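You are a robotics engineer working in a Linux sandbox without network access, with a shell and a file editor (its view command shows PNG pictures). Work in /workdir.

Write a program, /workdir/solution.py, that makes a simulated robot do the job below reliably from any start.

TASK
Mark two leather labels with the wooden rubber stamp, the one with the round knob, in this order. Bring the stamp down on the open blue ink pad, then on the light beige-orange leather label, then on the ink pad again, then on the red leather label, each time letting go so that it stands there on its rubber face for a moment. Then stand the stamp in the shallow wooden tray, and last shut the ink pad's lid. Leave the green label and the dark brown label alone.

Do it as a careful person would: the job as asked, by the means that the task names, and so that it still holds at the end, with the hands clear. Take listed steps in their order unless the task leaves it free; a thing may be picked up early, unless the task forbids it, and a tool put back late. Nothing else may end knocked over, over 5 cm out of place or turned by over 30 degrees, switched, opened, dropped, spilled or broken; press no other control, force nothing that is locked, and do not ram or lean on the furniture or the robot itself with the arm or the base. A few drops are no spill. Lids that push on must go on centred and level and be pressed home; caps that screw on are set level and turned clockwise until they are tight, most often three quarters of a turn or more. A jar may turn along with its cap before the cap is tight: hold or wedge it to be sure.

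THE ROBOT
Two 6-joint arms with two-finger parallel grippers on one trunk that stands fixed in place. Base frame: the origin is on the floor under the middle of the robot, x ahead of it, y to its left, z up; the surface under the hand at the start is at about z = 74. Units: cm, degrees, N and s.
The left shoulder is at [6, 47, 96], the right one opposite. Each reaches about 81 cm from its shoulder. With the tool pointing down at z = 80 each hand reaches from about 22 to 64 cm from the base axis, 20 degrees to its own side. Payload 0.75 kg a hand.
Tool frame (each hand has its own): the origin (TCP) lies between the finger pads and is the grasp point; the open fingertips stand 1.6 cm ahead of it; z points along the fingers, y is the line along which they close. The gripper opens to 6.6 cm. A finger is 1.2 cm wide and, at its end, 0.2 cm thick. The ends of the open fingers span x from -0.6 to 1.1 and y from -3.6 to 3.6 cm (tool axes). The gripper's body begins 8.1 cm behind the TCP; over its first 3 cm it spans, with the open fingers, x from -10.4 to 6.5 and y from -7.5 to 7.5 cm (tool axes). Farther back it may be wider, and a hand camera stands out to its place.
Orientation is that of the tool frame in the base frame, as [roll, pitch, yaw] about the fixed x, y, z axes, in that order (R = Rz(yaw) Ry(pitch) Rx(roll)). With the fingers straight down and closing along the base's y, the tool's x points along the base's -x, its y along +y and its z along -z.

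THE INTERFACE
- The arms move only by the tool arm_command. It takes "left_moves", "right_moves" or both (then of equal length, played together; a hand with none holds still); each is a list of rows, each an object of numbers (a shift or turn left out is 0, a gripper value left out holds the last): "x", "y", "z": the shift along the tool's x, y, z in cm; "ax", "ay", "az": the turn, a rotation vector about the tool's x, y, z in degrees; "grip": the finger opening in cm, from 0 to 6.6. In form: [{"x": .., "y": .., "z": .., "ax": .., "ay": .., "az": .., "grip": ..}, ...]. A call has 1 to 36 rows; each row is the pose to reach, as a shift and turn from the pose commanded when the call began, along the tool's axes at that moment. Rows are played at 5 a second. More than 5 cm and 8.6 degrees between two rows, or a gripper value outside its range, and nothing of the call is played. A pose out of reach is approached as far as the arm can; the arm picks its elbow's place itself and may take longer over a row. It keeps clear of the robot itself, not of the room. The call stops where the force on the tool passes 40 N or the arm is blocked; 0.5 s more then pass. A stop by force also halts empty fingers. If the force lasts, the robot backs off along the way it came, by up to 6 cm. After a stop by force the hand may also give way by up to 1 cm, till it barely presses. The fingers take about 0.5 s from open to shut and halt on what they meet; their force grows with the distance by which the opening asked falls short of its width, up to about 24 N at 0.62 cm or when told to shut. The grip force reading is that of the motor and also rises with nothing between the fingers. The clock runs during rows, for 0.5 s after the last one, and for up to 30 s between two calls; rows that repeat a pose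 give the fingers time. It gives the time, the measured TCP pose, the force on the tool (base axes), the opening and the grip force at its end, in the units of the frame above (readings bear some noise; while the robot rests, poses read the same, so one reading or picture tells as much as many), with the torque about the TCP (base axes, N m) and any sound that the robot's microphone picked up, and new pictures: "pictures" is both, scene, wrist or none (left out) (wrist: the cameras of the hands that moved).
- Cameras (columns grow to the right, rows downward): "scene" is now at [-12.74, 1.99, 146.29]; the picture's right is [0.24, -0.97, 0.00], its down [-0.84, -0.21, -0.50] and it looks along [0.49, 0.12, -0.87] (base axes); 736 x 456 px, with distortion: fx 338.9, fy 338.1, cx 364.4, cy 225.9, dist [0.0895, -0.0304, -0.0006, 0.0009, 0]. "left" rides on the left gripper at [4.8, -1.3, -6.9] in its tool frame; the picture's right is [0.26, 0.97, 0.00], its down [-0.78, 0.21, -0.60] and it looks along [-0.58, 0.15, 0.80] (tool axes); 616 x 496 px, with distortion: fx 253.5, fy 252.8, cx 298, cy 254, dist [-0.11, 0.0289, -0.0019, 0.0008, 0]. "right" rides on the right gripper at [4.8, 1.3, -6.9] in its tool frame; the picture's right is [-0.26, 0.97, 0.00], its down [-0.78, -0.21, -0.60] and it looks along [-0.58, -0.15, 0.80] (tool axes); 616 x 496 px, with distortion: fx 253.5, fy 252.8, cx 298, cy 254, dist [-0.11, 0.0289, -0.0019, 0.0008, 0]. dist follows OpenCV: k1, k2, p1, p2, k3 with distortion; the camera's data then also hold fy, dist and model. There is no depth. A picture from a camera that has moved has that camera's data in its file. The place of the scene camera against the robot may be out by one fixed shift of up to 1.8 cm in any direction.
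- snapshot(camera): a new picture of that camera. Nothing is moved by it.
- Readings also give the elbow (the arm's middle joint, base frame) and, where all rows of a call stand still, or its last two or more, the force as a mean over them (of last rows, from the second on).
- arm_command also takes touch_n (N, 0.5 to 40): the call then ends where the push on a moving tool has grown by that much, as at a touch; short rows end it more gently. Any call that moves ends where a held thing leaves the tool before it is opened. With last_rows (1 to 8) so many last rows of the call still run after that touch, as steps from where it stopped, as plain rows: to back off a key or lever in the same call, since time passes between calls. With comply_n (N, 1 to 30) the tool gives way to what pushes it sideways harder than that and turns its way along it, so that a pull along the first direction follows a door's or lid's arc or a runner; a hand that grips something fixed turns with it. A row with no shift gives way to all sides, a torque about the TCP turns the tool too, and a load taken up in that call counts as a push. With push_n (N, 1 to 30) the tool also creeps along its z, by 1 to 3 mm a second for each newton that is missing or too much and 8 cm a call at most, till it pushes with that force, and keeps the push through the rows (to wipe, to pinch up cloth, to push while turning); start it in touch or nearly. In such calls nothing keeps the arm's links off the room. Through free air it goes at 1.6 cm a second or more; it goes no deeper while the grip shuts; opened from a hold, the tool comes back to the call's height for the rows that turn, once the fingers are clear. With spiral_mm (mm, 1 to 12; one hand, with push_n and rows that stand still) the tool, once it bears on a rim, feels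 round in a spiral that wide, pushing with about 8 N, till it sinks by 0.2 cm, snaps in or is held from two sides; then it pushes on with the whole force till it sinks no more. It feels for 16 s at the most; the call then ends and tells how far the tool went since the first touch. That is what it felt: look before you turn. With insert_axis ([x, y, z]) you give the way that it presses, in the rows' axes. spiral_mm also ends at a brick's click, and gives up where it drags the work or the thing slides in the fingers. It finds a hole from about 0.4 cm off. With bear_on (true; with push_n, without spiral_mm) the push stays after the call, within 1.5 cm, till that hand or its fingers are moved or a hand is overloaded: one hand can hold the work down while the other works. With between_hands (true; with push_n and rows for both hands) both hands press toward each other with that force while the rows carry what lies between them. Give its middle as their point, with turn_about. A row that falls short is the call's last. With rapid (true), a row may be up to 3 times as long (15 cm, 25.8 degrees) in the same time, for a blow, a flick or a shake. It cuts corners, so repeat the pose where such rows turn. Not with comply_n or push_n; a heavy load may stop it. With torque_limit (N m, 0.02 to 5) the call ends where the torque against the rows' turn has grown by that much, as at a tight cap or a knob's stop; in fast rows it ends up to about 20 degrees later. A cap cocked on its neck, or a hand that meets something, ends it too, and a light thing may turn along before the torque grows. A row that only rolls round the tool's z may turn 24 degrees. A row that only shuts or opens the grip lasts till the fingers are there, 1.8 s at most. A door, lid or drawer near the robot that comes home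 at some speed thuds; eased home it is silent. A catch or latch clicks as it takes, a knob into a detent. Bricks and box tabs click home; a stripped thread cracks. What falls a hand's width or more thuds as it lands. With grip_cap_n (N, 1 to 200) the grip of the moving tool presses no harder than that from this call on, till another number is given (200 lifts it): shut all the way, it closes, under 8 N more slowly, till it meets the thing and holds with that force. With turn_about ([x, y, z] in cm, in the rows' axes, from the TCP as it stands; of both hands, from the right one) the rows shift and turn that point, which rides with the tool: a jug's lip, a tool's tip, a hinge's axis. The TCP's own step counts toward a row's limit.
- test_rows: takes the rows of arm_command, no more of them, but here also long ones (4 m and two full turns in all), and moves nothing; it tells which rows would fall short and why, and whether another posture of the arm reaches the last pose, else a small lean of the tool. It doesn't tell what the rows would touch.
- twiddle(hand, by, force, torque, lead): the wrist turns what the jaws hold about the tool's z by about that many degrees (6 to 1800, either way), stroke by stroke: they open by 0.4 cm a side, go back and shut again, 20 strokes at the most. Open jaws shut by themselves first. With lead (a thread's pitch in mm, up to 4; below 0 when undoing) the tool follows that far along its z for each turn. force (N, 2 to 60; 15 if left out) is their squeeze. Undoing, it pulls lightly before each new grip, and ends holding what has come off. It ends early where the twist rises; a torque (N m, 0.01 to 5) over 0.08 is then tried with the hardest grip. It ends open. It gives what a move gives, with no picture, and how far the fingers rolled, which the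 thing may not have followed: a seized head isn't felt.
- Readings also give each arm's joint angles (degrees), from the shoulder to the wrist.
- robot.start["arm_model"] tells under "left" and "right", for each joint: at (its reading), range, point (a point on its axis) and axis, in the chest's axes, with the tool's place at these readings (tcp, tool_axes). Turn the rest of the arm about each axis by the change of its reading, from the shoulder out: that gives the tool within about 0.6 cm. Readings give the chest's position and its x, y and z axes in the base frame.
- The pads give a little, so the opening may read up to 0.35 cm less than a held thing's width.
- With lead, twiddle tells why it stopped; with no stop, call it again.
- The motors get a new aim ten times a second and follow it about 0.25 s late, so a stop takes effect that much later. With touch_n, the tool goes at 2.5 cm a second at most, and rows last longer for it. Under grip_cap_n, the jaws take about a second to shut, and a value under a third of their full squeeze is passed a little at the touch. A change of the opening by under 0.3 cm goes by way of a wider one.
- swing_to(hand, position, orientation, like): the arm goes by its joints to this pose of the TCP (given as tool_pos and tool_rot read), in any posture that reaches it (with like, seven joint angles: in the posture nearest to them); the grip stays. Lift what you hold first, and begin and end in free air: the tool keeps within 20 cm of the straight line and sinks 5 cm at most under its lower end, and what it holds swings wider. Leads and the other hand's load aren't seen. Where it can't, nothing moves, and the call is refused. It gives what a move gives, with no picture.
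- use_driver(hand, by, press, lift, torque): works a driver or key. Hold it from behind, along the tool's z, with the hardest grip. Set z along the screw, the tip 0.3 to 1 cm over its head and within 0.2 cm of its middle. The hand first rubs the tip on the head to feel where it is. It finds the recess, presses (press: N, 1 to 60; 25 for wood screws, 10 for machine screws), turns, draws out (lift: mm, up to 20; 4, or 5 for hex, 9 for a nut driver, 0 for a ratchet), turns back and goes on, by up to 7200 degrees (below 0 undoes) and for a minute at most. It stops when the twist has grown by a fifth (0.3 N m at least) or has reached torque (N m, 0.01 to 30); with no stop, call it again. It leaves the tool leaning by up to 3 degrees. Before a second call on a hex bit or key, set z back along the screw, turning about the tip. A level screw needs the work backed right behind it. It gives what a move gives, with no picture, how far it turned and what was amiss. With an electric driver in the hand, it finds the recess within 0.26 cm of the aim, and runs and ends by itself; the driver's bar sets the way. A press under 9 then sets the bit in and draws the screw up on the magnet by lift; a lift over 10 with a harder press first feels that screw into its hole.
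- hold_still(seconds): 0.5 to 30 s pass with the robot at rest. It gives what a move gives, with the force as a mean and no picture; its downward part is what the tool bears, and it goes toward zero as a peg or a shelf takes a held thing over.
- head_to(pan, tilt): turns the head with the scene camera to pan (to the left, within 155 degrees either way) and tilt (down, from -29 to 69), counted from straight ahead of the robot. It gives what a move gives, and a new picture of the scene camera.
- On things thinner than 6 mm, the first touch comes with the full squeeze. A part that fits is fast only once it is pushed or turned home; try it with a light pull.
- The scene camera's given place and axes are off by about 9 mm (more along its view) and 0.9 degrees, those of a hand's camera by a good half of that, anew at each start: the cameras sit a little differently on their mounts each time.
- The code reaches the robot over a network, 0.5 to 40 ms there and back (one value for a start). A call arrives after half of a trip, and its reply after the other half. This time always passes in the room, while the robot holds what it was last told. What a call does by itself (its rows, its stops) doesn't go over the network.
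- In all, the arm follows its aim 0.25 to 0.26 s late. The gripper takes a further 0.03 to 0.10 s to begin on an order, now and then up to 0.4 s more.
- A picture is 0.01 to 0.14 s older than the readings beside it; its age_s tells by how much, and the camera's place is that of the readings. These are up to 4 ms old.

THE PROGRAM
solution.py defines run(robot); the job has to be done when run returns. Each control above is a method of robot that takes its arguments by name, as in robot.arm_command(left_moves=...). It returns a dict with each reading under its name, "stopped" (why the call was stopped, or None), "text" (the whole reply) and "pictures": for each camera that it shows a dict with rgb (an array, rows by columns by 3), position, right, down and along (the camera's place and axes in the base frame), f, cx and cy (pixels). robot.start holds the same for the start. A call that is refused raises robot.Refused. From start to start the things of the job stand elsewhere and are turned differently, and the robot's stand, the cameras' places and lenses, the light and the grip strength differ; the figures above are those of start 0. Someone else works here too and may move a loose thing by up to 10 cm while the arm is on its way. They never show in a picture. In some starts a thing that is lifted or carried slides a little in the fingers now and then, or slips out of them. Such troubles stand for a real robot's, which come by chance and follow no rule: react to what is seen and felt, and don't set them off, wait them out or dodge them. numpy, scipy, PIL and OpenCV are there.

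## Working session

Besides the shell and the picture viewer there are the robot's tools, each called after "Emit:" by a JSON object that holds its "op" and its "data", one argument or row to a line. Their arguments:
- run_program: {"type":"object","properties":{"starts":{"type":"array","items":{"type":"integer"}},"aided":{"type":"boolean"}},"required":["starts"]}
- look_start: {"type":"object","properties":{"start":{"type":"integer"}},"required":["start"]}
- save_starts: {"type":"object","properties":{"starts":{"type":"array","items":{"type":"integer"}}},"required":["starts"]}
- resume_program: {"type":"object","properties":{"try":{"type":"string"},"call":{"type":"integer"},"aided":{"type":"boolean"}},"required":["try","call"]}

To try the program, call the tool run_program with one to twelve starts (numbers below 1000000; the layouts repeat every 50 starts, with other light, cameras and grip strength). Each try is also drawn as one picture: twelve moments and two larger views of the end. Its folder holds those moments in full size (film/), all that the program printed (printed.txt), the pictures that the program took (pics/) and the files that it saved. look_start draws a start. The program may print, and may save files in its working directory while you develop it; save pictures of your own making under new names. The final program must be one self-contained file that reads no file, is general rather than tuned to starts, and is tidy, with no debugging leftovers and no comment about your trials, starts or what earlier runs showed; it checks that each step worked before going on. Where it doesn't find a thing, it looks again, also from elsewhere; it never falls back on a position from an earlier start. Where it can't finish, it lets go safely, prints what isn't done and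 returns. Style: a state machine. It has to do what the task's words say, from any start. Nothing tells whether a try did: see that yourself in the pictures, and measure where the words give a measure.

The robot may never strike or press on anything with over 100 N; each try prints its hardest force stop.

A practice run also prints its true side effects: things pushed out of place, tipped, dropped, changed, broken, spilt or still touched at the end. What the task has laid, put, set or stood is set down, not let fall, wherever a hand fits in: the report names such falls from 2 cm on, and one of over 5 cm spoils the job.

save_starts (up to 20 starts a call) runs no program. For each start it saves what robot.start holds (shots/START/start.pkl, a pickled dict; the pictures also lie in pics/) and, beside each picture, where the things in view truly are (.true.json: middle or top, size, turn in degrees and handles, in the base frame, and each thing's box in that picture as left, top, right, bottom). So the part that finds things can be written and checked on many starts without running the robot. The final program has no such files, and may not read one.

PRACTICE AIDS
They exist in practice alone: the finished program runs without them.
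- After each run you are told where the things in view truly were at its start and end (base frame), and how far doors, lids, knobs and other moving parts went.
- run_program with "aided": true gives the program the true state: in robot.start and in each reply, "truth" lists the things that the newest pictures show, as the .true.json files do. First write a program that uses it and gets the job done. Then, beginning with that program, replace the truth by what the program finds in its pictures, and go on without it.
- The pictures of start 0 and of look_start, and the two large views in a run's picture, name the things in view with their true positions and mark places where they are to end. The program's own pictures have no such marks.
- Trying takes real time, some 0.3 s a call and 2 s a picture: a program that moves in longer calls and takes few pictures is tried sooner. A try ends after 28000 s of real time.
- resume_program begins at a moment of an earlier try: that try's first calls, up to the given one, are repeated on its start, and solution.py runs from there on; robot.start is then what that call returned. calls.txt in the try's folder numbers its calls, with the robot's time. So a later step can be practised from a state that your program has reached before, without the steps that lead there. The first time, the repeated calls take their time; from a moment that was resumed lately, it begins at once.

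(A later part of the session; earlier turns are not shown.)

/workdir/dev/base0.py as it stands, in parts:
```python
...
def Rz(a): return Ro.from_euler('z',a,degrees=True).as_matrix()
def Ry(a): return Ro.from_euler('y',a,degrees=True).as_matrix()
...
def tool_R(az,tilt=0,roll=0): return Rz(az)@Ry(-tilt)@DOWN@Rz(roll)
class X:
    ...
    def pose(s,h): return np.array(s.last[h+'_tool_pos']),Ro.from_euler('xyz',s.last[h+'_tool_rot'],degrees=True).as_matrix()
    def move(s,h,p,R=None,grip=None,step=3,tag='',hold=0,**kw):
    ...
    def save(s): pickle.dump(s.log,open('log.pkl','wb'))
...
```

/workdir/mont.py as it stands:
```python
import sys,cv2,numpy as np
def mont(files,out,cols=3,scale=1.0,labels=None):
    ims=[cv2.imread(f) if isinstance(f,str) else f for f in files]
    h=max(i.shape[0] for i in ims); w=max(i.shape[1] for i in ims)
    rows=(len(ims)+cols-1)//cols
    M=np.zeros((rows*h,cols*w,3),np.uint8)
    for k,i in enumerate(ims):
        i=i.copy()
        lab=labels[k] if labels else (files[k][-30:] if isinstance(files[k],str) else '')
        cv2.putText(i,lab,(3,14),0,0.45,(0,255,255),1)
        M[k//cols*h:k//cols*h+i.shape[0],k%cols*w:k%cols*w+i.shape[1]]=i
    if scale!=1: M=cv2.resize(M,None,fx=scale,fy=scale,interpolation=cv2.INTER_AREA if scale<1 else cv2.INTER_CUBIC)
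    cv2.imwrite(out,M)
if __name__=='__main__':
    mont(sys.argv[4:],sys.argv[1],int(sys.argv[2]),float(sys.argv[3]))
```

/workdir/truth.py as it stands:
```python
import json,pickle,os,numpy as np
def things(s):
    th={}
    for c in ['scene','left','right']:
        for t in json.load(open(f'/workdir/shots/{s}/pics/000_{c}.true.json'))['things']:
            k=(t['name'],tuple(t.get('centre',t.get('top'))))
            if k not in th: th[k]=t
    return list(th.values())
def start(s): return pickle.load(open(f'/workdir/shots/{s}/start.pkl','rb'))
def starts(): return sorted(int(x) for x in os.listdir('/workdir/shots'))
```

View /workdir/view/a.png

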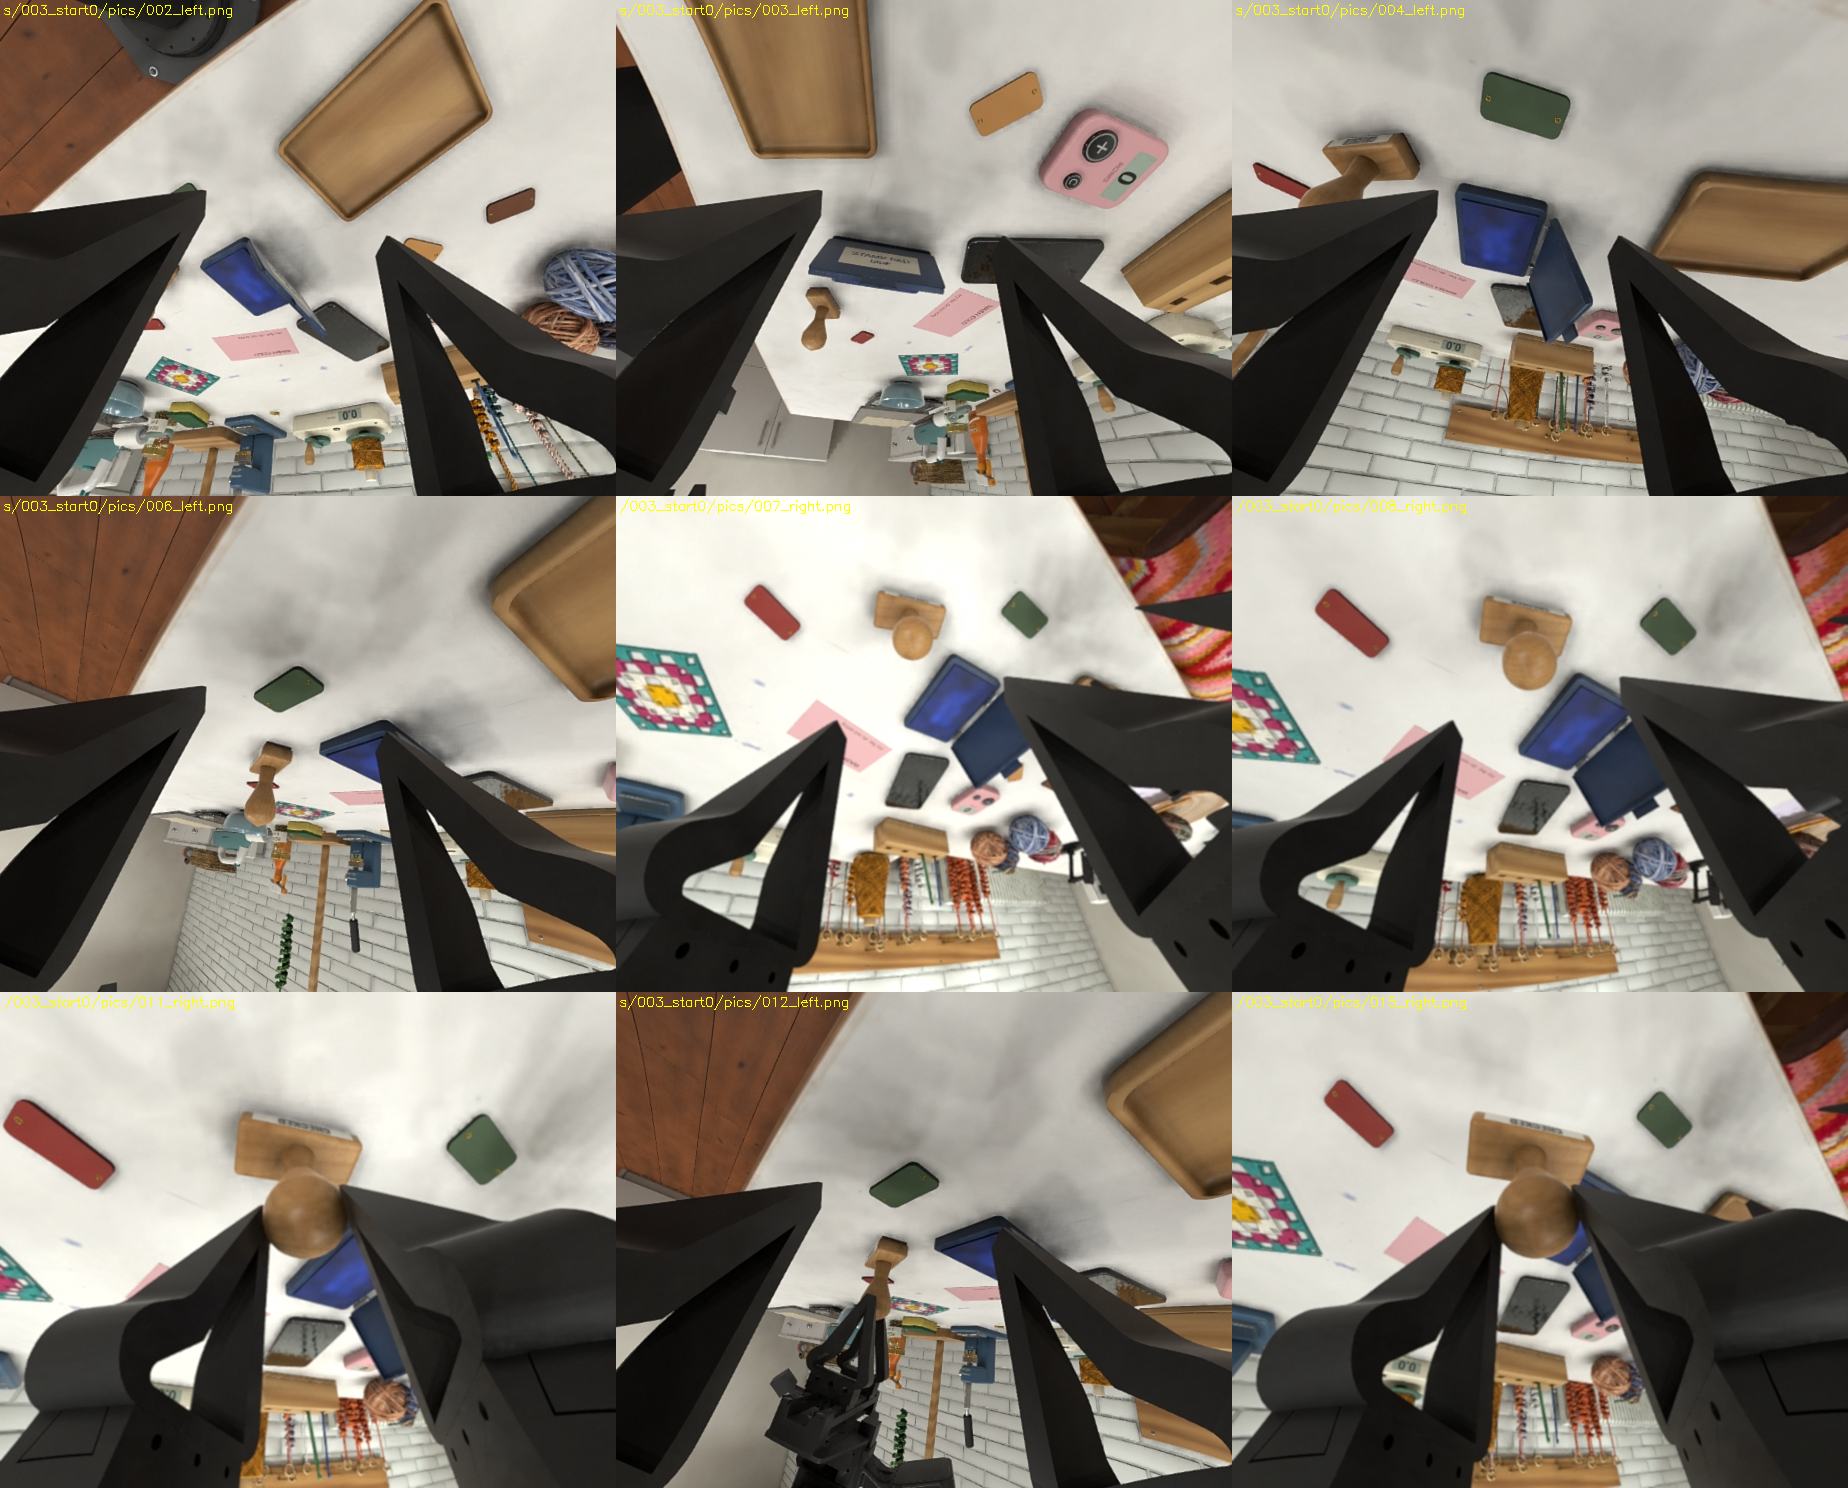

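```bash
cd /workdir; cat > crop.py <<'E'
import sys,cv2
from mont import mont
ims=[]
for a in sys.argv[3:]:
    f,x,y,r=a.split(':');x,y,r=int(x),int(y),int(r)
    I=cv2.copyMakeBorder(cv2.imread(f),r,r,r,r,0)[y:y+2*r,x:x+2*r]
    I=cv2.resize(I,(600,600),interpolation=cv2.INTER_CUBIC)
    ims.append(I[::-1,::-1].copy() if 'scene' not in f and 'film' not in f else I)
mont(ims,sys.argv[1],int(sys.argv[2]),labels=[a[-30:] for a in sys.argv[3:]])
E
P=runs/003_start0/pics; python3 crop.py view/a.png 3 $P/006_left.png:268:288:55 $P/004_left.png:130:165:70 $P/004_left.png:290:260:90 $P/003_left.png:255:285:80 $P/014_left.png:260:330:110 $P/011_right.png:298:190:90
```

```text
(no output)
```

View /workdir/view/a.png

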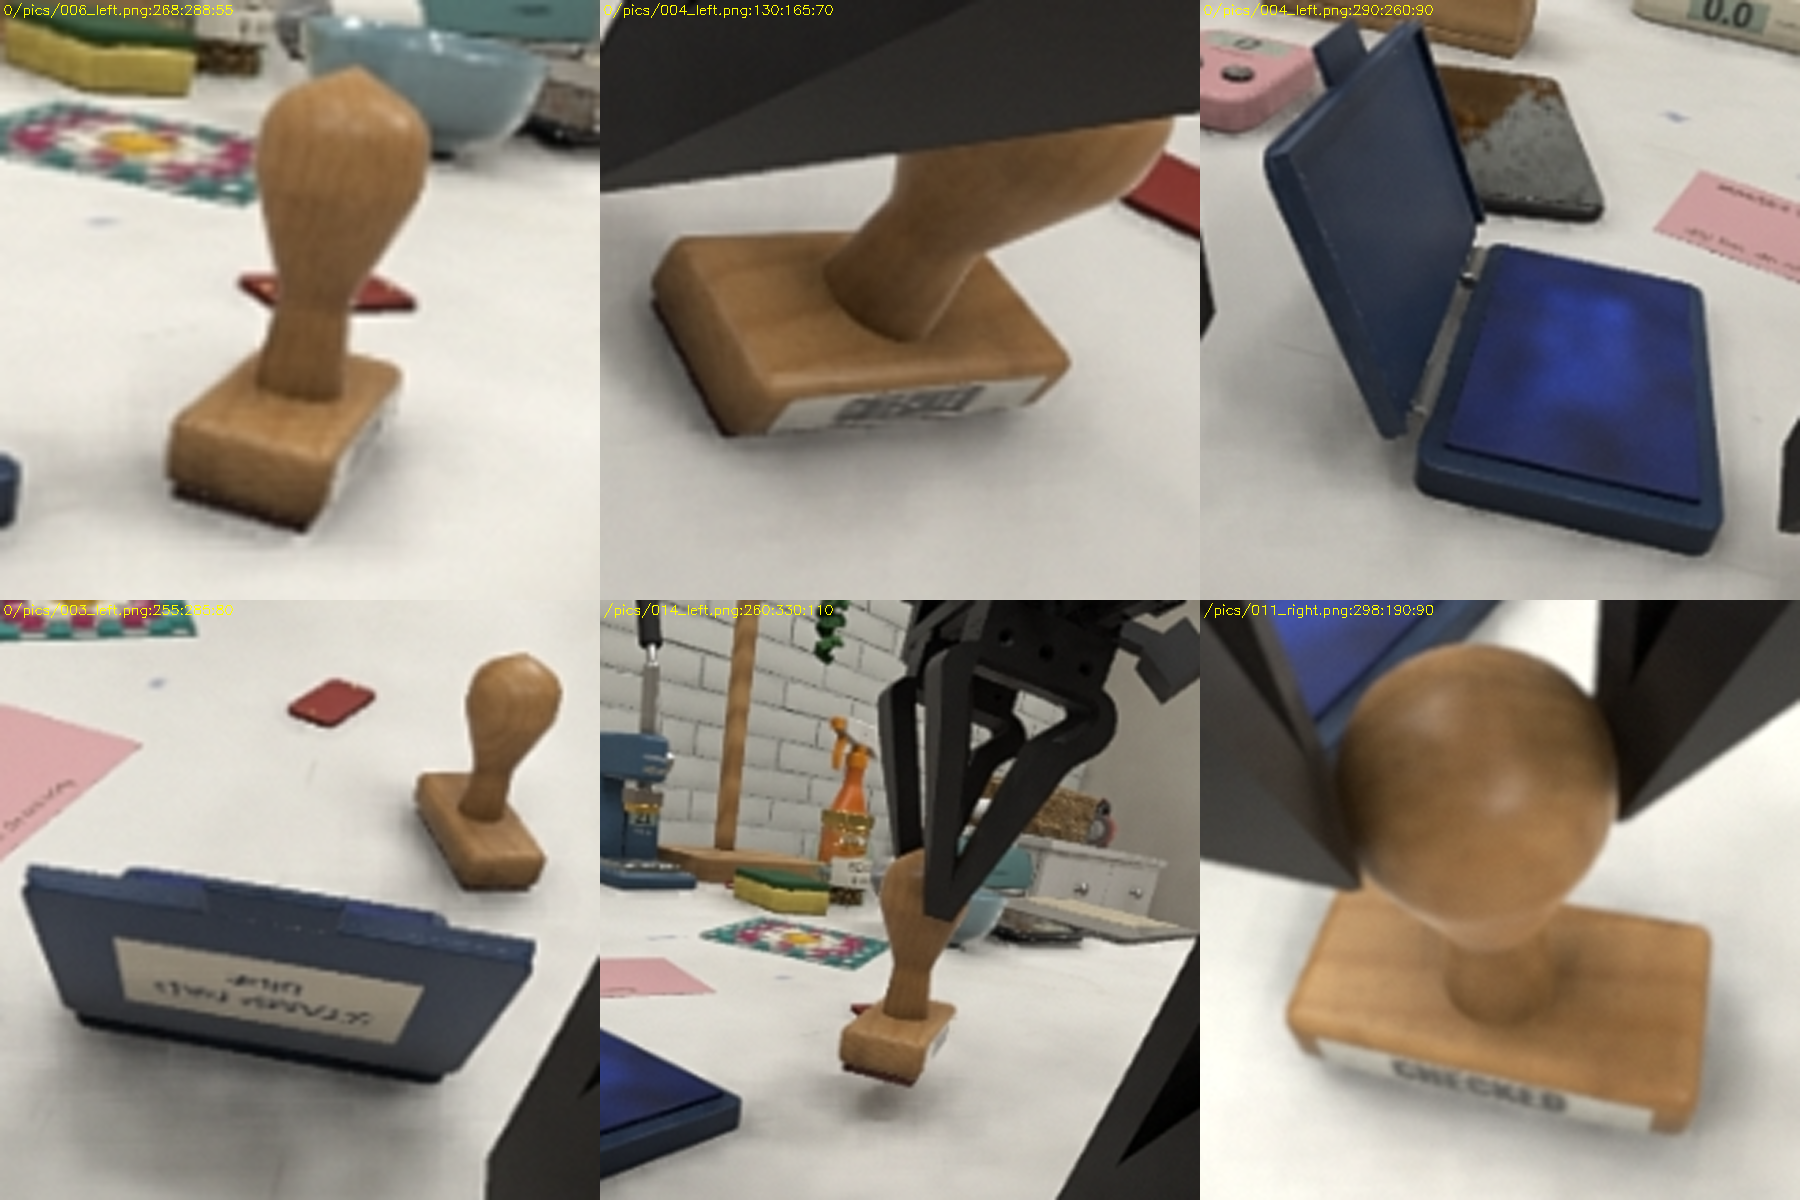

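View /workdir/runs/003_start0/film.png

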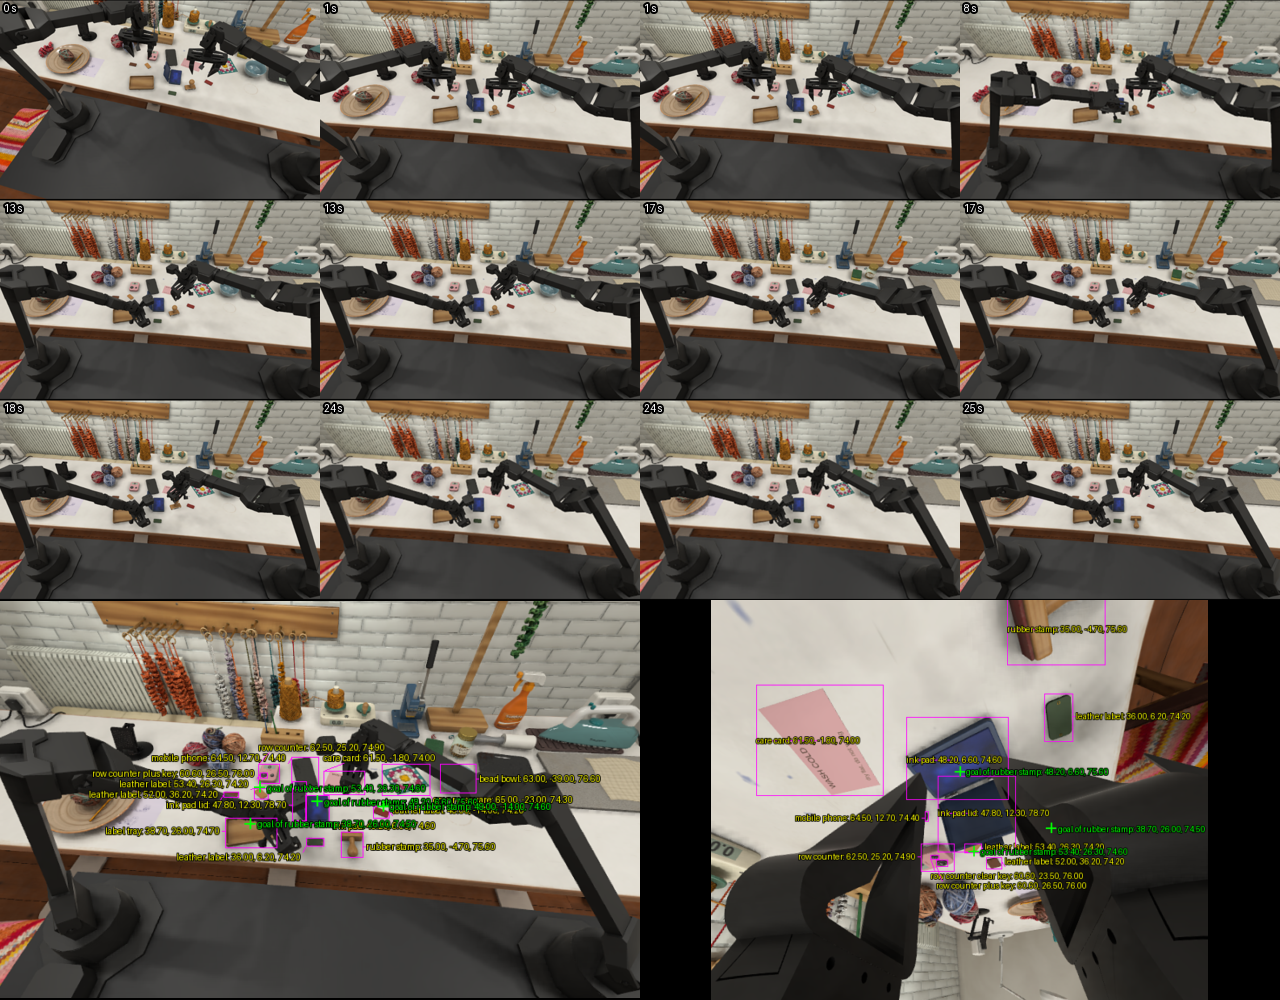

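```bash
cd /workdir; cat > dev/kin0.py <<'E'
class Kin:
    def __init__(s,start,h):
        m=start['arm_model'][h]; c=np.array(start['chest position']); P=np.array(m['point'])
        s.sh=P[1]+c; s.sg=-1 if h=='left' else 1
        s.l1=np.linalg.norm(P[3]-P[1]); s.l2=np.linalg.norm(P[5]-P[3]); s.l3=np.linalg.norm(m['tcp']-P[5])
        u=P[3]-P[1]; s.o1=np.degrees(np.arctan2(np.hypot(*u[:2]),u[2]))-m['at'][1]
        u=P[5]-P[3]; s.o2=np.degrees(np.arctan2(np.hypot(*u[:2]),u[2]))-m['at'][1]-m['at'][3]
    def fk(s,q):
        A=Rz(s.sg*q[0]); e=s.sh+A@Ry(q[1]+s.o1)[:,2]*s.l1; F=A@Ry(q[1]+q[2]+s.o2); w=e+F[:,2]*s.l2
        R=F@Rz(s.sg*q[3])@Ry(q[4])@Rz(s.sg*q[5])
        return w+R[:,2]*s.l3,R
    def ik(s,p,R,like=None):
        w=p-R[:,2]*s.l3-s.sh; a=np.degrees(np.arctan2(w[1],w[0])); d=np.linalg.norm(w)
        bend=np.degrees(np.arccos(np.clip((d*d-s.l1**2-s.l2**2)/(2*s.l1*s.l2),-1,1)))
        up=np.degrees(np.arccos(w[2]/d)-np.arccos(np.clip((d*d+s.l1**2-s.l2**2)/(2*s.l1*d),-1,1)))
        M=(Rz(a)@Ry(up+bend)).T@R
        q4=np.degrees(np.arctan2(M[1,2],M[0,2])); q4=(q4+90)%180-90
        N=Rz(-q4)@M; q5=np.degrees(np.arctan2(N[0,2],N[2,2])); N=Ry(-q5)@N; q6=np.degrees(np.arctan2(N[1,0],N[0,0]))
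        return np.array([s.sg*a,up-s.o1,bend+s.o1-s.o2,s.sg*q4,q5,s.sg*q6])
E
cat dev/base0.py dev/kin0.py - > /tmp/t.py <<'E'
import sys; sys.path.insert(0,'/workdir')
from truth import *
for st in range(6):
  d=start(st)
  for h in('left','right'):
    k=Kin(d,h); q=np.delete(d['arm_model'][h]['at'],2); p,R=k.fk(q)
    print(h,k.sh,np.array([k.l1,k.l2,k.l3,k.o1,k.o2]),p-d[h+'_tool_pos'],Ro.from_matrix(R@Ro.from_euler('xyz',d[h+'_tool_rot'],degrees=True).as_matrix().T).as_rotvec(degrees=True),d[h+'_tool_rot'],d[h+'_force'])
log=pickle.load(open('runs/003_start0/log.pkl','rb'))
K={h:Kin(log[0][1],h) for h in('left','right')}
k=np.array([42.2,-3.4,80.1]);R=tool_R(50,10)
for i,h,p,Q in[(2,'left',[36,20,90],tool_R(-45,0)),(3,'left',[48,24,88],tool_R(-90,10)),(4,'left',[36,8,84],tool_R(0,20)),(5,'left',[33,12,82],tool_R(-60,30)),(16,'left',[33,12,82],tool_R(-60,30)),(6,'right',k-R[:,2]*12,R),(7,'right',k-R[:,2]*6,R),(8,'right',k+[0,0,.5],R),(10,'right',k+[0,0,.5],R),(12,'right',k+[0,0,5],R),(14,'right',k+[0,0,10],R)]:
    q=np.delete(log[i][1][h+'_joint angles'],2); print(i,q,q-K[h].ik(np.array(p,float),Q))
E
python3 /tmp/t.py
```

```text
left [ 6.   47.01 96.  ] [30.59 30.   19.97 11.23  0.  ] [-0.01  0.01  0.  ] [-0.01  0.09 -0.01] [179.6, -0.5, 179.9] [1.1, 0.9, 0.4]
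right [  6.   -46.99  96.  ] [30.58 30.   19.97 11.23  0.  ] [-0.01  0.01  0.  ] [0.03 0.08 0.03] [-179.3, -0.4, -179.9] [0.8, 0.8, -0.5]
left [ 5.99 47.   96.  ] [30.58 30.01 19.97 11.22 -0.  ] [-0.02  0.02  0.  ] [ 0.01  0.05 -0.03] [179.5, -0.4, -180.0] [-0.3, 0.6, -0.3]
right [  5.99 -47.    96.  ] [30.59 30.01 19.98 11.22  0.01] [-0.01 -0.01 -0.01] [0.02 0.04 0.01] [-179.5, -0.4, -179.9] [-0.8, 0.3, -0.7]
left [ 6.01 47.   95.99] [30.59 30.   19.97 11.23  0.  ] [ 0.01  0.01 -0.01] [-0.04  0.06 -0.06] [179.6, -0.5, 179.9] [-0.1, 0.0, 0.0]
right [  6.01 -47.    95.99] [30.58 30.   19.97 11.23  0.  ] [0.02 0.01 0.  ] [-0.02 -0.    0.03] [-179.5, -0.5, -179.9] [0.3, 0.3, 0.2]
left [ 6.   47.   96.01] [30.58 30.   19.97 11.24 -0.01] [-0.01  0.01  0.02] [ 0.04  0.08 -0.02] [179.7, -0.5, 179.9] [0.3, -0.3, -0.3]
right [  6.   -47.    96.01] [30.58 30.   19.97 11.23 -0.  ] [-0.    0.    0.01] [0.02 0.07 0.08] [-179.2, -0.5, -179.9] [1.4, 2.6, 1.6]
left [ 6. 47. 96.] [30.59 30.   19.98 11.22 -0.01] [-0.03  0.02  0.  ] [-0.03  0.09 -0.  ] [179.4, -0.5, 179.9] [-0.8, 1.1, -1.0]
right [  6. -47.  96.] [30.58 30.   19.98 11.23 -0.01] [-0.   -0.01  0.01] [0.03 0.08 0.03] [-179.5, -0.3, 180.0] [-0.8, -0.9, 0.8]
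left [ 5.99 47.   96.  ] [30.58 30.   19.97 11.23 -0.01] [ 0.   -0.01  0.  ] [ 0.03  0.06 -0.01] [179.6, -0.6, 179.9] [0.3, -0.2, 1.1]
right [  5.99 -47.    96.  ] [30.59 30.   19.97 11.23  0.01] [-0.03 -0.    0.  ] [0.01 0.01 0.08] [-179.4, -0.4, -180.0] [-0.3, -0.4, -0.3]
2 [ 41.7  14.3 101.2   0.   64.   -2.9] [-0.3  -0.77 -0.37  0.    0.64  0.1 ]
3 [ 25.2  26.3  88.   10.2  61.6 -69.4] [ 0.25 -0.81  0.85 -0.08 -0.27  0.2 ]
4 [ 59.   29.4  93.7 -23.1  48.4  73. ] [-0.29 -0.58  0.89 -0.18 -0.62 -0.2 ]
5 [ 50.4  20.1 121.3  25.6  11.4 -34.1] [ 0.26  1.3  -0.52 -1.3   0.5   0.94]
16 [ 50.2  19.8 121.6  27.3  11.3 -35.5] [ 0.06  1.   -0.22  0.4   0.4  -0.46]
6 [50.5 33.2 67.  -0.1 69.   0.9] [ 0.18 -0.79 -0.46 -0.04  0.45  0.56]
7 [50.4 38.9 68.4 -0.1 62.   0.7] [ 0.08 -0.77 -0.62 -0.04  0.69  0.36]
8 [50.4 45.6 67.9 -0.1 56.5  0.7] [ 0.09 -0.62  0.16 -0.03  0.46  0.36]
10 [50.4 45.6 67.8 -0.1 56.3  0.5] [ 0.09 -0.62  0.06 -0.03  0.26  0.16]
12 [50.4 44.7 65.4 -0.1 62.   0.5] [ 0.09  2.15 -0.11 -0.04  0.07  0.17]
14 [50.4 41.7 60.9 -0.1 69.4  0.4] [ 0.09  2.1  -0.15 -0.04  0.06  0.07]
```

```bash
cd /workdir; cat dev/base0.py dev/kin0.py - > solution.py <<'E'
import builtins
def run(robot):
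    x=X(robot); K={h:Kin(robot.start,h) for h in('left','right')}
    pr=builtins.print
    def mv(h,p,R=None,**kw):
        globals()['print']=lambda *a:None
        o=x.move(h,p,R,**kw); p,R=x.cmd[h]
        q=np.delete(o[h+'_joint angles'],2); qc=K[h].ik(p,R)
        A=Rz(50)
        pr(kw.get('tag',''),'cmd',(p-K[h].sh)@A,'err',(x.pose(h)[0]-p)@A,'qc',qc[[0,1,2,4]],'dq',q-qc,'F',np.array(o[h+'_force'])@A,o['stopped'])
    try:
        h='right'; A=Rz(50); sh=K[h].sh
        for r,t in((45,0),(68,40)):
            R=tool_R(50,t); c=sh+A@[r,0,-4]
            mv(h,c+[0,0,6],R,tag='go'); mv(h,c,R,tag='go')
            for i in range(3): mv(h,c,R,tag='hold',hold=4)
            for z in(.5,1,1.5,2,2.5,3,3.5,4,3.5,3,2.5,2,1.5,1,.5,0): mv(h,c+[0,0,z],R,tag='z')
            for z in(-.3,-.6,-.9,-1.2,-.9,-.6,-.3,0): mv(h,c+A@[z,0,0],R,tag='r')
            for z in(-.3,-.6,-.9,-1.2,-.9,-.6,-.3,0): mv(h,c+A@[0,z,0],R,tag='t')
            mv(h,c+[0,0,6],R,tag='up')
            for i in range(3): mv(h,c+[0,0,6],R,tag='hold',hold=4)
    finally: x.save()
E
```

```text
(no output)
```

Emit:
{"op": "run_program", "data": {
  "starts": [1],
  "aided": true
}}

```text
start 1: the program ran to its end; ended at 74 s after 82 calls; force stops 0; side effects: none; picture: runs/004_start1/film.png
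truly, at the start (base frame, cm): rubber stamp middle [26.7, -18.3, 77.9], turned 19.0 degrees; ink pad middle [35.3, -0.8, 74.6], turned 40.0 degrees; leather label middle [42.2, 12.1, 74.2], turned -93.0 degrees; leather label middle [33.8, -15.9, 74.2], turned -75.0 degrees; label tray top [29.6, 18.7, 74.5], turned 16.0 degrees; ink pad lid middle [31.6, 3.6, 78.7], turned to 115.0 degrees (shut 0.0, open 115.0); row counter plus key middle [49.2, 18.3, 76.0], slid to -0.0 (shut 0.0, open 0.2); label tray middle [29.6, 18.7, 74.7], turned 16.0 degrees; row counter clear key middle [49.2, 15.3, 76.0], slid to -0.0 (shut 0.0, open 0.2); leather label middle [40.6, 28.0, 74.2], turned -90.0 degrees; row counter middle [51.1, 17.0, 74.9], turned -90.0 degrees; mobile phone middle [53.1, 4.5, 74.4], turned -73.0 degrees; leather label middle [24.6, -2.0, 74.2], turned -90.0 degrees; crochet hook middle [68.1, 17.0, 82.4], turned 136.0 degrees; crochet hook middle [68.6, 20.5, 82.5], turned 9.0 degrees; pale yarn ball middle [59.0, 37.8, 78.0], turned -90.0 degrees
truly, at the end (base frame, cm): rubber stamp middle [26.7, -18.3, 77.9], turned 19.0 degrees; ink pad middle [35.3, -0.8, 74.6], turned 40.0 degrees; leather label middle [42.2, 12.1, 74.2], turned -93.0 degrees; leather label middle [33.8, -15.9, 74.2], turned -75.0 degrees; label tray top [29.6, 18.7, 74.5], turned 16.0 degrees; ink pad lid middle [31.6, 3.6, 78.7], turned to 115.0 degrees (shut 0.0, open 115.0); mobile phone middle [53.1, 4.5, 74.4], turned -73.0 degrees; label tray middle [29.6, 18.7, 74.7], turned 16.0 degrees; row counter plus key middle [49.2, 18.3, 76.0], slid to -0.0 (shut 0.0, open 0.2); row counter clear key middle [49.2, 15.3, 76.0], slid to -0.0 (shut 0.0, open 0.2); leather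 label middle [40.6, 28.0, 74.2], turned -90.0 degrees; row counter middle [51.1, 17.0, 74.9], turned -90.0 degrees; crochet hook middle [68.1, 17.0, 82.4], turned 136.0 degrees; care card middle [50.1, -10.0, 74.0], turned -103.0 degrees; crochet hook middle [68.6, 20.5, 82.5], turned 9.0 degrees; hook stand middle [68.6, 14.5, 76.7], turned -90.0 degrees
truly, parts that move: ink pad lid turns from 0 (shut) to 115 (open) degrees: 115 at the start, 115 to 115 on the way, 115 at the end; row counter plus key slides from 0 (shut) to 2 (open) mm: -0 at the start, -0 to -0 on the way, -0 at the end; row counter clear key slides from 0 (shut) to 2 (open) mm: -0 at the start, -0 to -0 on the way, -0 at the end
F [28.69  0.19 -1.3 ] None
r cmd [66.8 -0.  -4. ] err [-0.1  -0.05 -2.24] qc [50.   42.67 60.27 37.06] dq [-0.    2.23 -0.77 -0.1   0.74  0.1 ] F [27.44 -0.34 -2.2 ] None
r cmd [67.1  0.  -4. ] err [-0.27 -0.07 -1.96] qc [50.   43.4  58.92 37.68] dq [-0.    1.5   0.18  0.    0.22 -0.  ] F [-7.77  0.4  -5.6 ] None
r cmd [67.4  0.  -4. ] err [-0.24 -0.06 -1.17] qc [50.   44.15 57.53 38.32] dq [-0.    0.75  0.37  0.    0.28 -0.  ] F [-14.3   0.4  -4.3] None
r cmd [67.7  0.  -4. ] err [-0.16 -0.06 -0.14] qc [50.   44.92 56.09 38.98] dq [-0.   -0.02  0.21  0.    0.32 -0.  ] F [-22.5    0.05  -2.5 ] None
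r cmd [68.  0. -4.] err [-0.13 -0.05  0.16] qc [50.   45.71 54.61 39.67] dq [-0.   -0.31  0.09  0.    0.33 -0.  ] F [-26.72  -0.36  -2.  ] None
t cmd [68.  -0.3 -4. ] err [-0.06  0.17  0.2 ] qc [49.69 45.72 54.61 39.67] dq [ 0.21 -0.12 -0.21 -0.11  0.53  0.18] F [-24.41   1.71  -0.8 ] None
t cmd [68.  -0.6 -4. ] err [-0.08  0.14  0.19] qc [49.38 45.72 54.6  39.68] dq [ 0.12 -0.12 -0.2  -0.13  0.52  0.16] F [-20.24   0.64  -1.1 ] None
t cmd [68.  -0.9 -4. ] err [-0.07  0.23  0.2 ] qc [49.07 45.73 54.58 39.69] dq [ 0.23 -0.13 -0.18 -0.24  0.61  0.34] F [-26.66   1.91  -2.6 ] None
t cmd [68.  -1.2 -4. ] err [-0.07  0.2   0.23] qc [48.75 45.75 54.55 39.71] dq [ 0.15 -0.15 -0.25 -0.15  0.59  0.22] F [-14.71   0.58   1.1 ] None
t cmd [68.  -0.9 -4. ] err [-0.07 -0.11  0.2 ] qc [49.07 45.73 54.58 39.69] dq [-0.17 -0.13 -0.28  0.06  0.61 -0.26] F [-17.54  -0.1    0.5 ] None
t cmd [68.  -0.6 -4. ] err [-0.03 -0.16  0.19] qc [49.38 45.72 54.6  39.68] dq [-0.18 -0.02 -0.3   0.07  0.62 -0.14] F [-26.19  -0.83  -1.8 ] None
t cmd [68.  -0.3 -4. ] err [-0.03 -0.21  0.2 ] qc [49.69 45.72 54.61 39.67] dq [-0.19 -0.02 -0.41  0.09  0.63 -0.22] F [-23.79  -0.12  -1.3 ] None
t cmd [68.  0. -4.] err [-0.02 -0.18  0.18] qc [50.   45.71 54.61 39.67] dq [-0.2  -0.01 -0.41  0.1   0.63 -0.1 ] F [-12.51  -0.96   2.2 ] None
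up cmd [68.  0.  2.] err [-0.03 -0.13 -1.75] qc [50.   44.08 46.12 49.8 ] dq [-0.1   1.42 -0.02  0.1   0.3  -0.1 ] F [-10.71  -0.77  -5.9 ] None
hold cmd [68.  0.  2.] err [-0.03 -0.13 -1.59] qc [50.   44.08 46.12 49.8 ] dq [-0.1   1.42 -0.22  0.1   0.5  -0.1 ] F [-9.59 -0.86 -5.9 ] None
hold cmd [68.  0.  2.] err [-0.02 -0.11 -1.56] qc [50.   44.08 46.12 49.8 ] dq [-0.1   1.42 -0.32  0.1   0.5  -0.1 ] F [-7.49 -0.41 -5.7 ] None
hold cmd [68.  0.  2.] err [ 0.   -0.1  -1.46] qc [50.   44.08 46.12 49.8 ] dq [-0.1   1.42 -0.42  0.    0.5  -0.1 ] F [-5.19 -0.04 -4.5 ] None
```

```bash
cd /workdir; cat $(ls -d runs/* | tail -1)/printed.txt | sed 's/  */ /g; s/ None//; s/qc \[[^]]*\]//'
```

```text
go cmd [45. 0. 2.] err [-0.36 0.07 0.29]  dq [ 0.2 -0.76 0.56 -0.1 0.3 0.3 ] F [-16.54 1.66 -3.5 ]
go cmd [45. 0. -4.] err [0.06 0.03 0.83]  dq [ 0.1 -0.76 -0.41 -0.1 0.47 0.1 ] F [3.42 0.91 5.5 ]
hold cmd [45. 0. -4.] err [0.05 0.02 0.66]  dq [ 0.1 -0.76 -0.11 -0.1 0.27 0.1 ] F [2.21 0.94 5.3 ]
hold cmd [45. 0. -4.] err [0.02 0.01 0.62]  dq [ 0.1 -0.76 -0.11 -0.1 0.17 0.1 ] F [0.88 0.35 5.4 ]
hold cmd [45. 0. -4.] err [0.02 0.01 0.58]  dq [ 0.1 -0.66 -0.01 -0.1 0.17 0.1 ] F [-0.27 0.95 4.9 ]
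z cmd [45. 0. -3.5] err [-0.11 -0.01 0.11]  dq [ 0.1 -0.35 0.41 -0.1 -0.15 0.1 ] F [-14.93 -0.26 -3.1 ]
z cmd [45. 0. -3.] err [-0.13 -0.01 -0.15]  dq [ 0.1 -0.06 0.45 -0.1 -0.19 0.1 ] F [-12.92 0.78 -3.9 ]
z cmd [45. 0. -2.5] err [-0.18 0. -0.37]  dq [ 0.1 0.22 0.51 -0.1 -0.13 0.1 ] F [-10.28 0.12 -4. ]
z cmd [45. 0. -2.] err [-0.11 0.01 -0.49]  dq [ 0.1 0.49 0.28 -0.1 -0.17 0.1 ] F [-9.04 0.51 -5.2 ]
z cmd [45. 0. -1.5] err [-0.19 -0.01 -0.81]  dq [ 0.1 0.74 0.48 -0.1 -0.22 0.1 ] F [-7.07 0.33 -6.1 ]
z cmd [45. 0. -1.] err [-0.23 0. -1.05]  dq [ 0.1 0.89 0.59 -0.1 -0.27 0.1 ] F [-3.86 0.55 -7.3 ]
z cmd [45. 0. -0.5] err [-0.17 0.02 -1.15]  dq [ 0.1 1.11 0.52 -0.1 -0.23 0.1 ] F [-3.29 1.28 -7.2 ]
z cmd [45. 0. 0.] err [-0.18 -0. -1.36]  dq [ 0.1 1.33 0.67 -0.1 -0.29 0.1 ] F [-1.23 -0.25 -9. ]
z cmd [45. 0. -0.5] err [-0.07 -0.01 -0.81]  dq [ 0.1 1.11 -0.08 -0.1 0.27 0.1 ] F [11.92 -0.05 0.6 ]
z cmd [45. 0. -1.] err [ 0.02 -0.01 -0.5 ]  dq [-0. 0.89 -0.31 -0.1 0.33 0.1 ] F [14.67 0.56 3.2 ]
z cmd [45. 0. -1.5] err [ 0.06 0. -0.31]  dq [-0. 0.64 -0.32 -0.1 0.28 0.1 ] F [14.49 0.15 3.4 ]
z cmd [45. 0. -2.] err [ 0.06 -0.02 -0.07]  dq [-0. 0.39 -0.42 -0.1 0.33 0.1 ] F [11.3 0.22 3.6 ]
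z cmd [45. 0. -2.5] err [ 0.13 -0.02 0.18]  dq [-0. 0.12 -0.49 -0.1 0.37 0.1 ] F [8.29 0.69 4. ]
z cmd [45. 0. -3.] err [ 0.13 -0.04 0.41]  dq [-0. -0.16 -0.55 -0.1 0.41 0.1 ] F [ 5.95 -0.1 5. ]
z cmd [45. 0. -3.5] err [ 0.15 -0.02 0.6 ]  dq [-0. -0.45 -0.49 -0.1 0.35 0.1 ] F [4.02 0.5 5.4 ]
z cmd [45. 0. -4.] err [ 0.16 -0.02 0.7 ]  dq [-0. -0.56 -0.41 -0.1 0.37 0.1 ] F [ 3.46 -0.23 6.2 ]
r cmd [44.7 0. -4. ] err [ 0.2 -0.04 0.37]  dq [-0. -0.01 -0.68 -0.1 0.39 0.1 ] F [6.72 0.55 5.4 ]
r cmd [44.4 0. -4. ] err [ 0.1 -0.03 -0.15]  dq [-0. 0.53 -0.43 -0.1 0.3 0.1 ] F [11.1 -0.47 3.2 ]
r cmd [44.1 0. -4. ] err [ 0.08 -0.03 -0.57]  dq [-0. 1.07 -0.48 -0.1 0.21 0.1 ] F [14.57 -0.57 0.8 ]
r cmd [43.8 0. -4. ] err [ 0.06 -0.02 -0.94]  dq [-0. 1.61 -0.52 -0.1 0.21 0.1 ] F [18.54 0.93 0.2 ]
r cmd [44.1 0. -4. ] err [-0.24 -0.01 -0.93]  dq [-0. 0.97 0.32 -0.1 -0.09 0.1 ] F [-2.29 -0.23 -6.4 ]
r cmd [44.4 0. -4. ] err [-0.17 -0.02 -0.57]  dq [-0. 0.43 0.47 -0.1 -0.1 0.1 ] F [-8.28 0.23 -5.6 ]
r cmd [44.7 0. -4. ] err [-0.11 -0.04 -0.05]  dq [-0. -0.11 0.22 -0.1 -0.01 0.1 ] F [-13.69 0.13 -3.4 ]
r cmd [45. 0. -4.] err [-0.11 -0.04 0.3 ]  dq [-0. -0.56 0.29 -0.1 -0.03 0.1 ] F [-16. -0.37 -1.8 ]
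t cmd [45. -0.3 -4. ] err [-0.09 0.12 0.3 ]  dq [ 0.18 -0.56 0.29 -0.1 -0.03 0.18] F [-16.35 0.51 -2.4 ]
t cmd [45. -0.6 -4. ] err [-0.07 0.12 0.33]  dq [ 0.26 -0.57 0.2 -0.1 -0.03 0.16] F [-10.49 0.99 -0.4 ]
t cmd [45. -0.9 -4. ] err [-0.06 0.15 0.32]  dq [ 0.25 -0.57 0.22 -0.1 -0.04 0.25] F [-13.28 1.52 -0.7 ]
t cmd [45. -1.2 -4. ] err [-0.07 0.12 0.3 ]  dq [ 0.23 -0.59 0.24 -0.1 -0.04 0.23] F [-6.1 0.89 1.2 ]
t cmd [45. -0.9 -4. ] err [-0.07 -0.19 0.3 ]  dq [-0.15 -0.47 0.22 -0.1 -0.04 -0.15] F [-9.31 -0.11 -0.6 ]
t cmd [45. -0.6 -4. ] err [-0.03 -0.14 0.32]  dq [-0.14 -0.47 0.2 -0.1 -0.03 -0.14] F [-9.76 -0.35 1. ]
t cmd [45. -0.3 -4. ] err [-0.05 -0.18 0.29]  dq [-0.12 -0.46 0.09 -0.1 -0.03 -0.22] F [-13.15 -0.98 -1.3 ]
t cmd [45. 0. -4.] err [-0.01 -0.08 0.3 ]  dq [-0.1 -0.46 0.09 -0.1 -0.03 -0.1 ] F [-8.59 -0.03 -0.7 ]
up cmd [45. 0. 2.] err [-0.13 -0.09 -1.52]  dq [-0.1 1.44 0.86 -0.1 -0.5 -0.1 ] F [-0.83 -0.57 -7.8 ]
hold cmd [45. 0. 2.] err [-0.11 -0.09 -1.36]  dq [-0. 1.34 0.56 -0.1 -0.3 -0.1 ] F [ 0.38 -1.38 -7.3 ]
hold cmd [45. 0. 2.] err [-0.07 -0.05 -1.28]  dq [-0. 1.34 0.56 -0.1 -0.3 -0.1 ] F [ 3.69 -0.82 -5.5 ]
hold cmd [45. 0. 2.] err [-0.06 -0.06 -1.22]  dq [-0. 1.24 0.46 -0.1 -0.3 -0.1 ] F [ 4.74 -0.98 -5.4 ]
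go cmd [68. 0. 2.] err [-0.34 -0.11 0.1 ]  dq [-0.1 -0.38 0.28 0.2 1. -0.1 ] F [-25.49 -0.11 -4. ]
go cmd [68. 0. -4.] err [ 0.1 -0.17 0.8 ]  dq [-0.1 -0.21 -1.01 0. 1.03 -0. ] F [ 4.14 -1.36 5.6 ]
hold cmd [68. 0. -4.] err [ 0.1 -0.12 0.67]  dq [-0.1 -0.21 -0.81 0. 0.83 -0. ] F [ 4.13 -1.5 6.2 ]
hold cmd [68. 0. -4.] err [ 0.05 -0.12 0.58]  dq [-0.1 -0.21 -0.81 0. 0.83 -0. ] F [ 1.56 -0.78 4.2 ]
hold cmd [68. 0. -4.] err [ 0.07 -0.13 0.53]  dq [-0.1 -0.11 -0.71 0. 0.83 -0. ] F [-1.14 -0.04 4.1 ]
z cmd [68. 0. -3.5] err [-0.03 -0.1 -0.05]  dq [-0.1 0.12 -0.18 0. 0.37 -0. ] F [-18.25 -0.04 -1.9 ]
z cmd [68. 0. -3.] err [-0.09 -0.09 -0.35]  dq [-0.1 0.34 -0.13 0. 0.39 -0. ] F [-22.69 -0.5 -3.9 ]
z cmd [68. 0. -2.5] err [-0.12 -0.1 -0.59]  dq [-0.1 0.55 -0.14 0. 0.5 -0. ] F [-20.64 0.17 -3.6 ]
z cmd [68. 0. -2.] err [-0.11 -0.09 -0.88]  dq [-0.1 0.73 -0.03 0. 0.4 -0. ] F [-17.4 -0.11 -4.2 ]
z cmd [68. 0. -1.5] err [-0.16 -0.08 -1.11]  dq [-0.1 0.8 0.02 0. 0.38 -0.1 ] F [-14.84 -0.05 -6.1 ]
z cmd [68. 0. -1.] err [-0.05 -0.08 -1.06]  dq [-0.1 0.95 -0.2 0. 0.45 -0.1 ] F [-15.56 -0.13 -4.7 ]
z cmd [68. 0. -0.5] err [-0.03 -0.08 -1.16]  dq [-0.1 1.09 -0.28 0. 0.4 -0.1 ] F [-17.07 -0.35 -5.8 ]
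z cmd [68. 0. 0.] err [-0.12 -0.08 -1.52]  dq [-0.1 1.2 0.07 0. 0.24 -0.1 ] F [-13.64 -0.08 -6.2 ]
z cmd [68. 0. -0.5] err [-0.01 -0.07 -0.94]  dq [-0.1 1.09 -0.68 0. 0.8 -0.1 ] F [9.83 0.42 2.5 ]
z cmd [68. 0. -1.] err [-0.02 -0.09 -0.84]  dq [-0.1 0.95 -0.6 0. 0.65 -0.1 ] F [18.79 0.63 3.2 ]
z cmd [68. 0. -1.5] err [ 0.05 -0.09 -0.47]  dq [-0.1 0.8 -0.88 0. 0.88 -0.1 ] F [16.16 -0.28 3.5 ]
z cmd [68. 0. -2.] err [ 0.08 -0.06 -0.16]  dq [-0.1 0.63 -1.13 0. 1. -0. ] F [11.76 0.6 4.5 ]
z cmd [68. 0. -2.5] err [ 0.12 -0.1 0.1 ]  dq [-0.1 0.45 -1.24 0. 1. -0. ] F [10.48 -1.13 4.4 ]
z cmd [68. 0. -3.] err [ 0.06 -0.11 0.1 ]  dq [-0.1 0.34 -0.93 0. 0.89 -0. ] F [ 9.84 -1.14 3.7 ]
z cmd [68. 0. -3.5] err [ 0.08 -0.06 0.32]  dq [-0.1 0.12 -0.88 0. 0.87 -0. ] F [ 7.72 -0.18 5.2 ]
z cmd [68. 0. -4.] err [ 0.11 -0.09 0.69]  dq [-0.1 -0.11 -1.01 0. 1.03 -0. ] F [ 3.73 -0.4 5.1 ]
r cmd [67.7 0. -4. ] err [ 0.07 -0.09 -0.23]  dq [-0.1 0.68 -1.09 0. 1.02 -0. ] F [12.56 -0.03 4.5 ]
r cmd [67.4 0. -4. ] err [ 0.04 -0.09 -1.21]  dq [-0. 1.45 -1.03 0. 0.88 -0. ] F [21.14 0.64 0.7 ]
r cmd [67.1 0. -4. ] err [-0.09 -0.07 -2.21]  dq [-0. 2.2 -0.82 0. 0.82 -0. ] F [28.69 0.19 -1.3 ]
r cmd [66.8 -0. -4. ] err [-0.1 -0.05 -2.24]  dq [-0. 2.23 -0.77 -0.1 0.74 0.1 ] F [27.44 -0.34 -2.2 ]
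r cmd [67.1 0. -4. ] err [-0.27 -0.07 -1.96]  dq [-0. 1.5 0.18 0. 0.22 -0. ] F [-7.77 0.4 -5.6 ]
r cmd [67.4 0. -4. ] err [-0.24 -0.06 -1.17]  dq [-0. 0.75 0.37 0. 0.28 -0. ] F [-14.3 0.4 -4.3]
r cmd [67.7 0. -4. ] err [-0.16 -0.06 -0.14]  dq [-0. -0.02 0.21 0. 0.32 -0. ] F [-22.5 0.05 -2.5 ]
r cmd [68. 0. -4.] err [-0.13 -0.05 0.16]  dq [-0. -0.31 0.09 0. 0.33 -0. ] F [-26.72 -0.36 -2. ]
t cmd [68. -0.3 -4. ] err [-0.06 0.17 0.2 ]  dq [ 0.21 -0.12 -0.21 -0.11 0.53 0.18] F [-24.41 1.71 -0.8 ]
t cmd [68. -0.6 -4. ] err [-0.08 0.14 0.19]  dq [ 0.12 -0.12 -0.2 -0.13 0.52 0.16] F [-20.24 0.64 -1.1 ]
t cmd [68. -0.9 -4. ] err [-0.07 0.23 0.2 ]  dq [ 0.23 -0.13 -0.18 -0.24 0.61 0.34] F [-26.66 1.91 -2.6 ]
t cmd [68. -1.2 -4. ] err [-0.07 0.2 0.23]  dq [ 0.15 -0.15 -0.25 -0.15 0.59 0.22] F [-14.71 0.58 1.1 ]
t cmd [68. -0.9 -4. ] err [-0.07 -0.11 0.2 ]  dq [-0.17 -0.13 -0.28 0.06 0.61 -0.26] F [-17.54 -0.1 0.5 ]
t cmd [68. -0.6 -4. ] err [-0.03 -0.16 0.19]  dq [-0.18 -0.02 -0.3 0.07 0.62 -0.14] F [-26.19 -0.83 -1.8 ]
t cmd [68. -0.3 -4. ] err [-0.03 -0.21 0.2 ]  dq [-0.19 -0.02 -0.41 0.09 0.63 -0.22] F [-23.79 -0.12 -1.3 ]
t cmd [68. 0. -4.] err [-0.02 -0.18 0.18]  dq [-0.2 -0.01 -0.41 0.1 0.63 -0.1 ] F [-12.51 -0.96 2.2 ]
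up cmd [68. 0. 2.] err [-0.03 -0.13 -1.75]  dq [-0.1 1.42 -0.02 0.1 0.3 -0.1 ] F [-10.71 -0.77 -5.9 ]
hold cmd [68. 0. 2.] err [-0.03 -0.13 -1.59]  dq [-0.1 1.42 -0.22 0.1 0.5 -0.1 ] F [-9.59 -0.86 -5.9 ]
hold cmd [68. 0. 2.] err [-0.02 -0.11 -1.56]  dq [-0.1 1.42 -0.32 0.1 0.5 -0.1 ] F [-7.49 -0.41 -5.7 ]
hold cmd [68. 0. 2.] err [ 0. -0.1 -1.46]  dq [-0.1 1.42 -0.42 0. 0.5 -0.1 ] F [-5.19 -0.04 -4.5 ]
```

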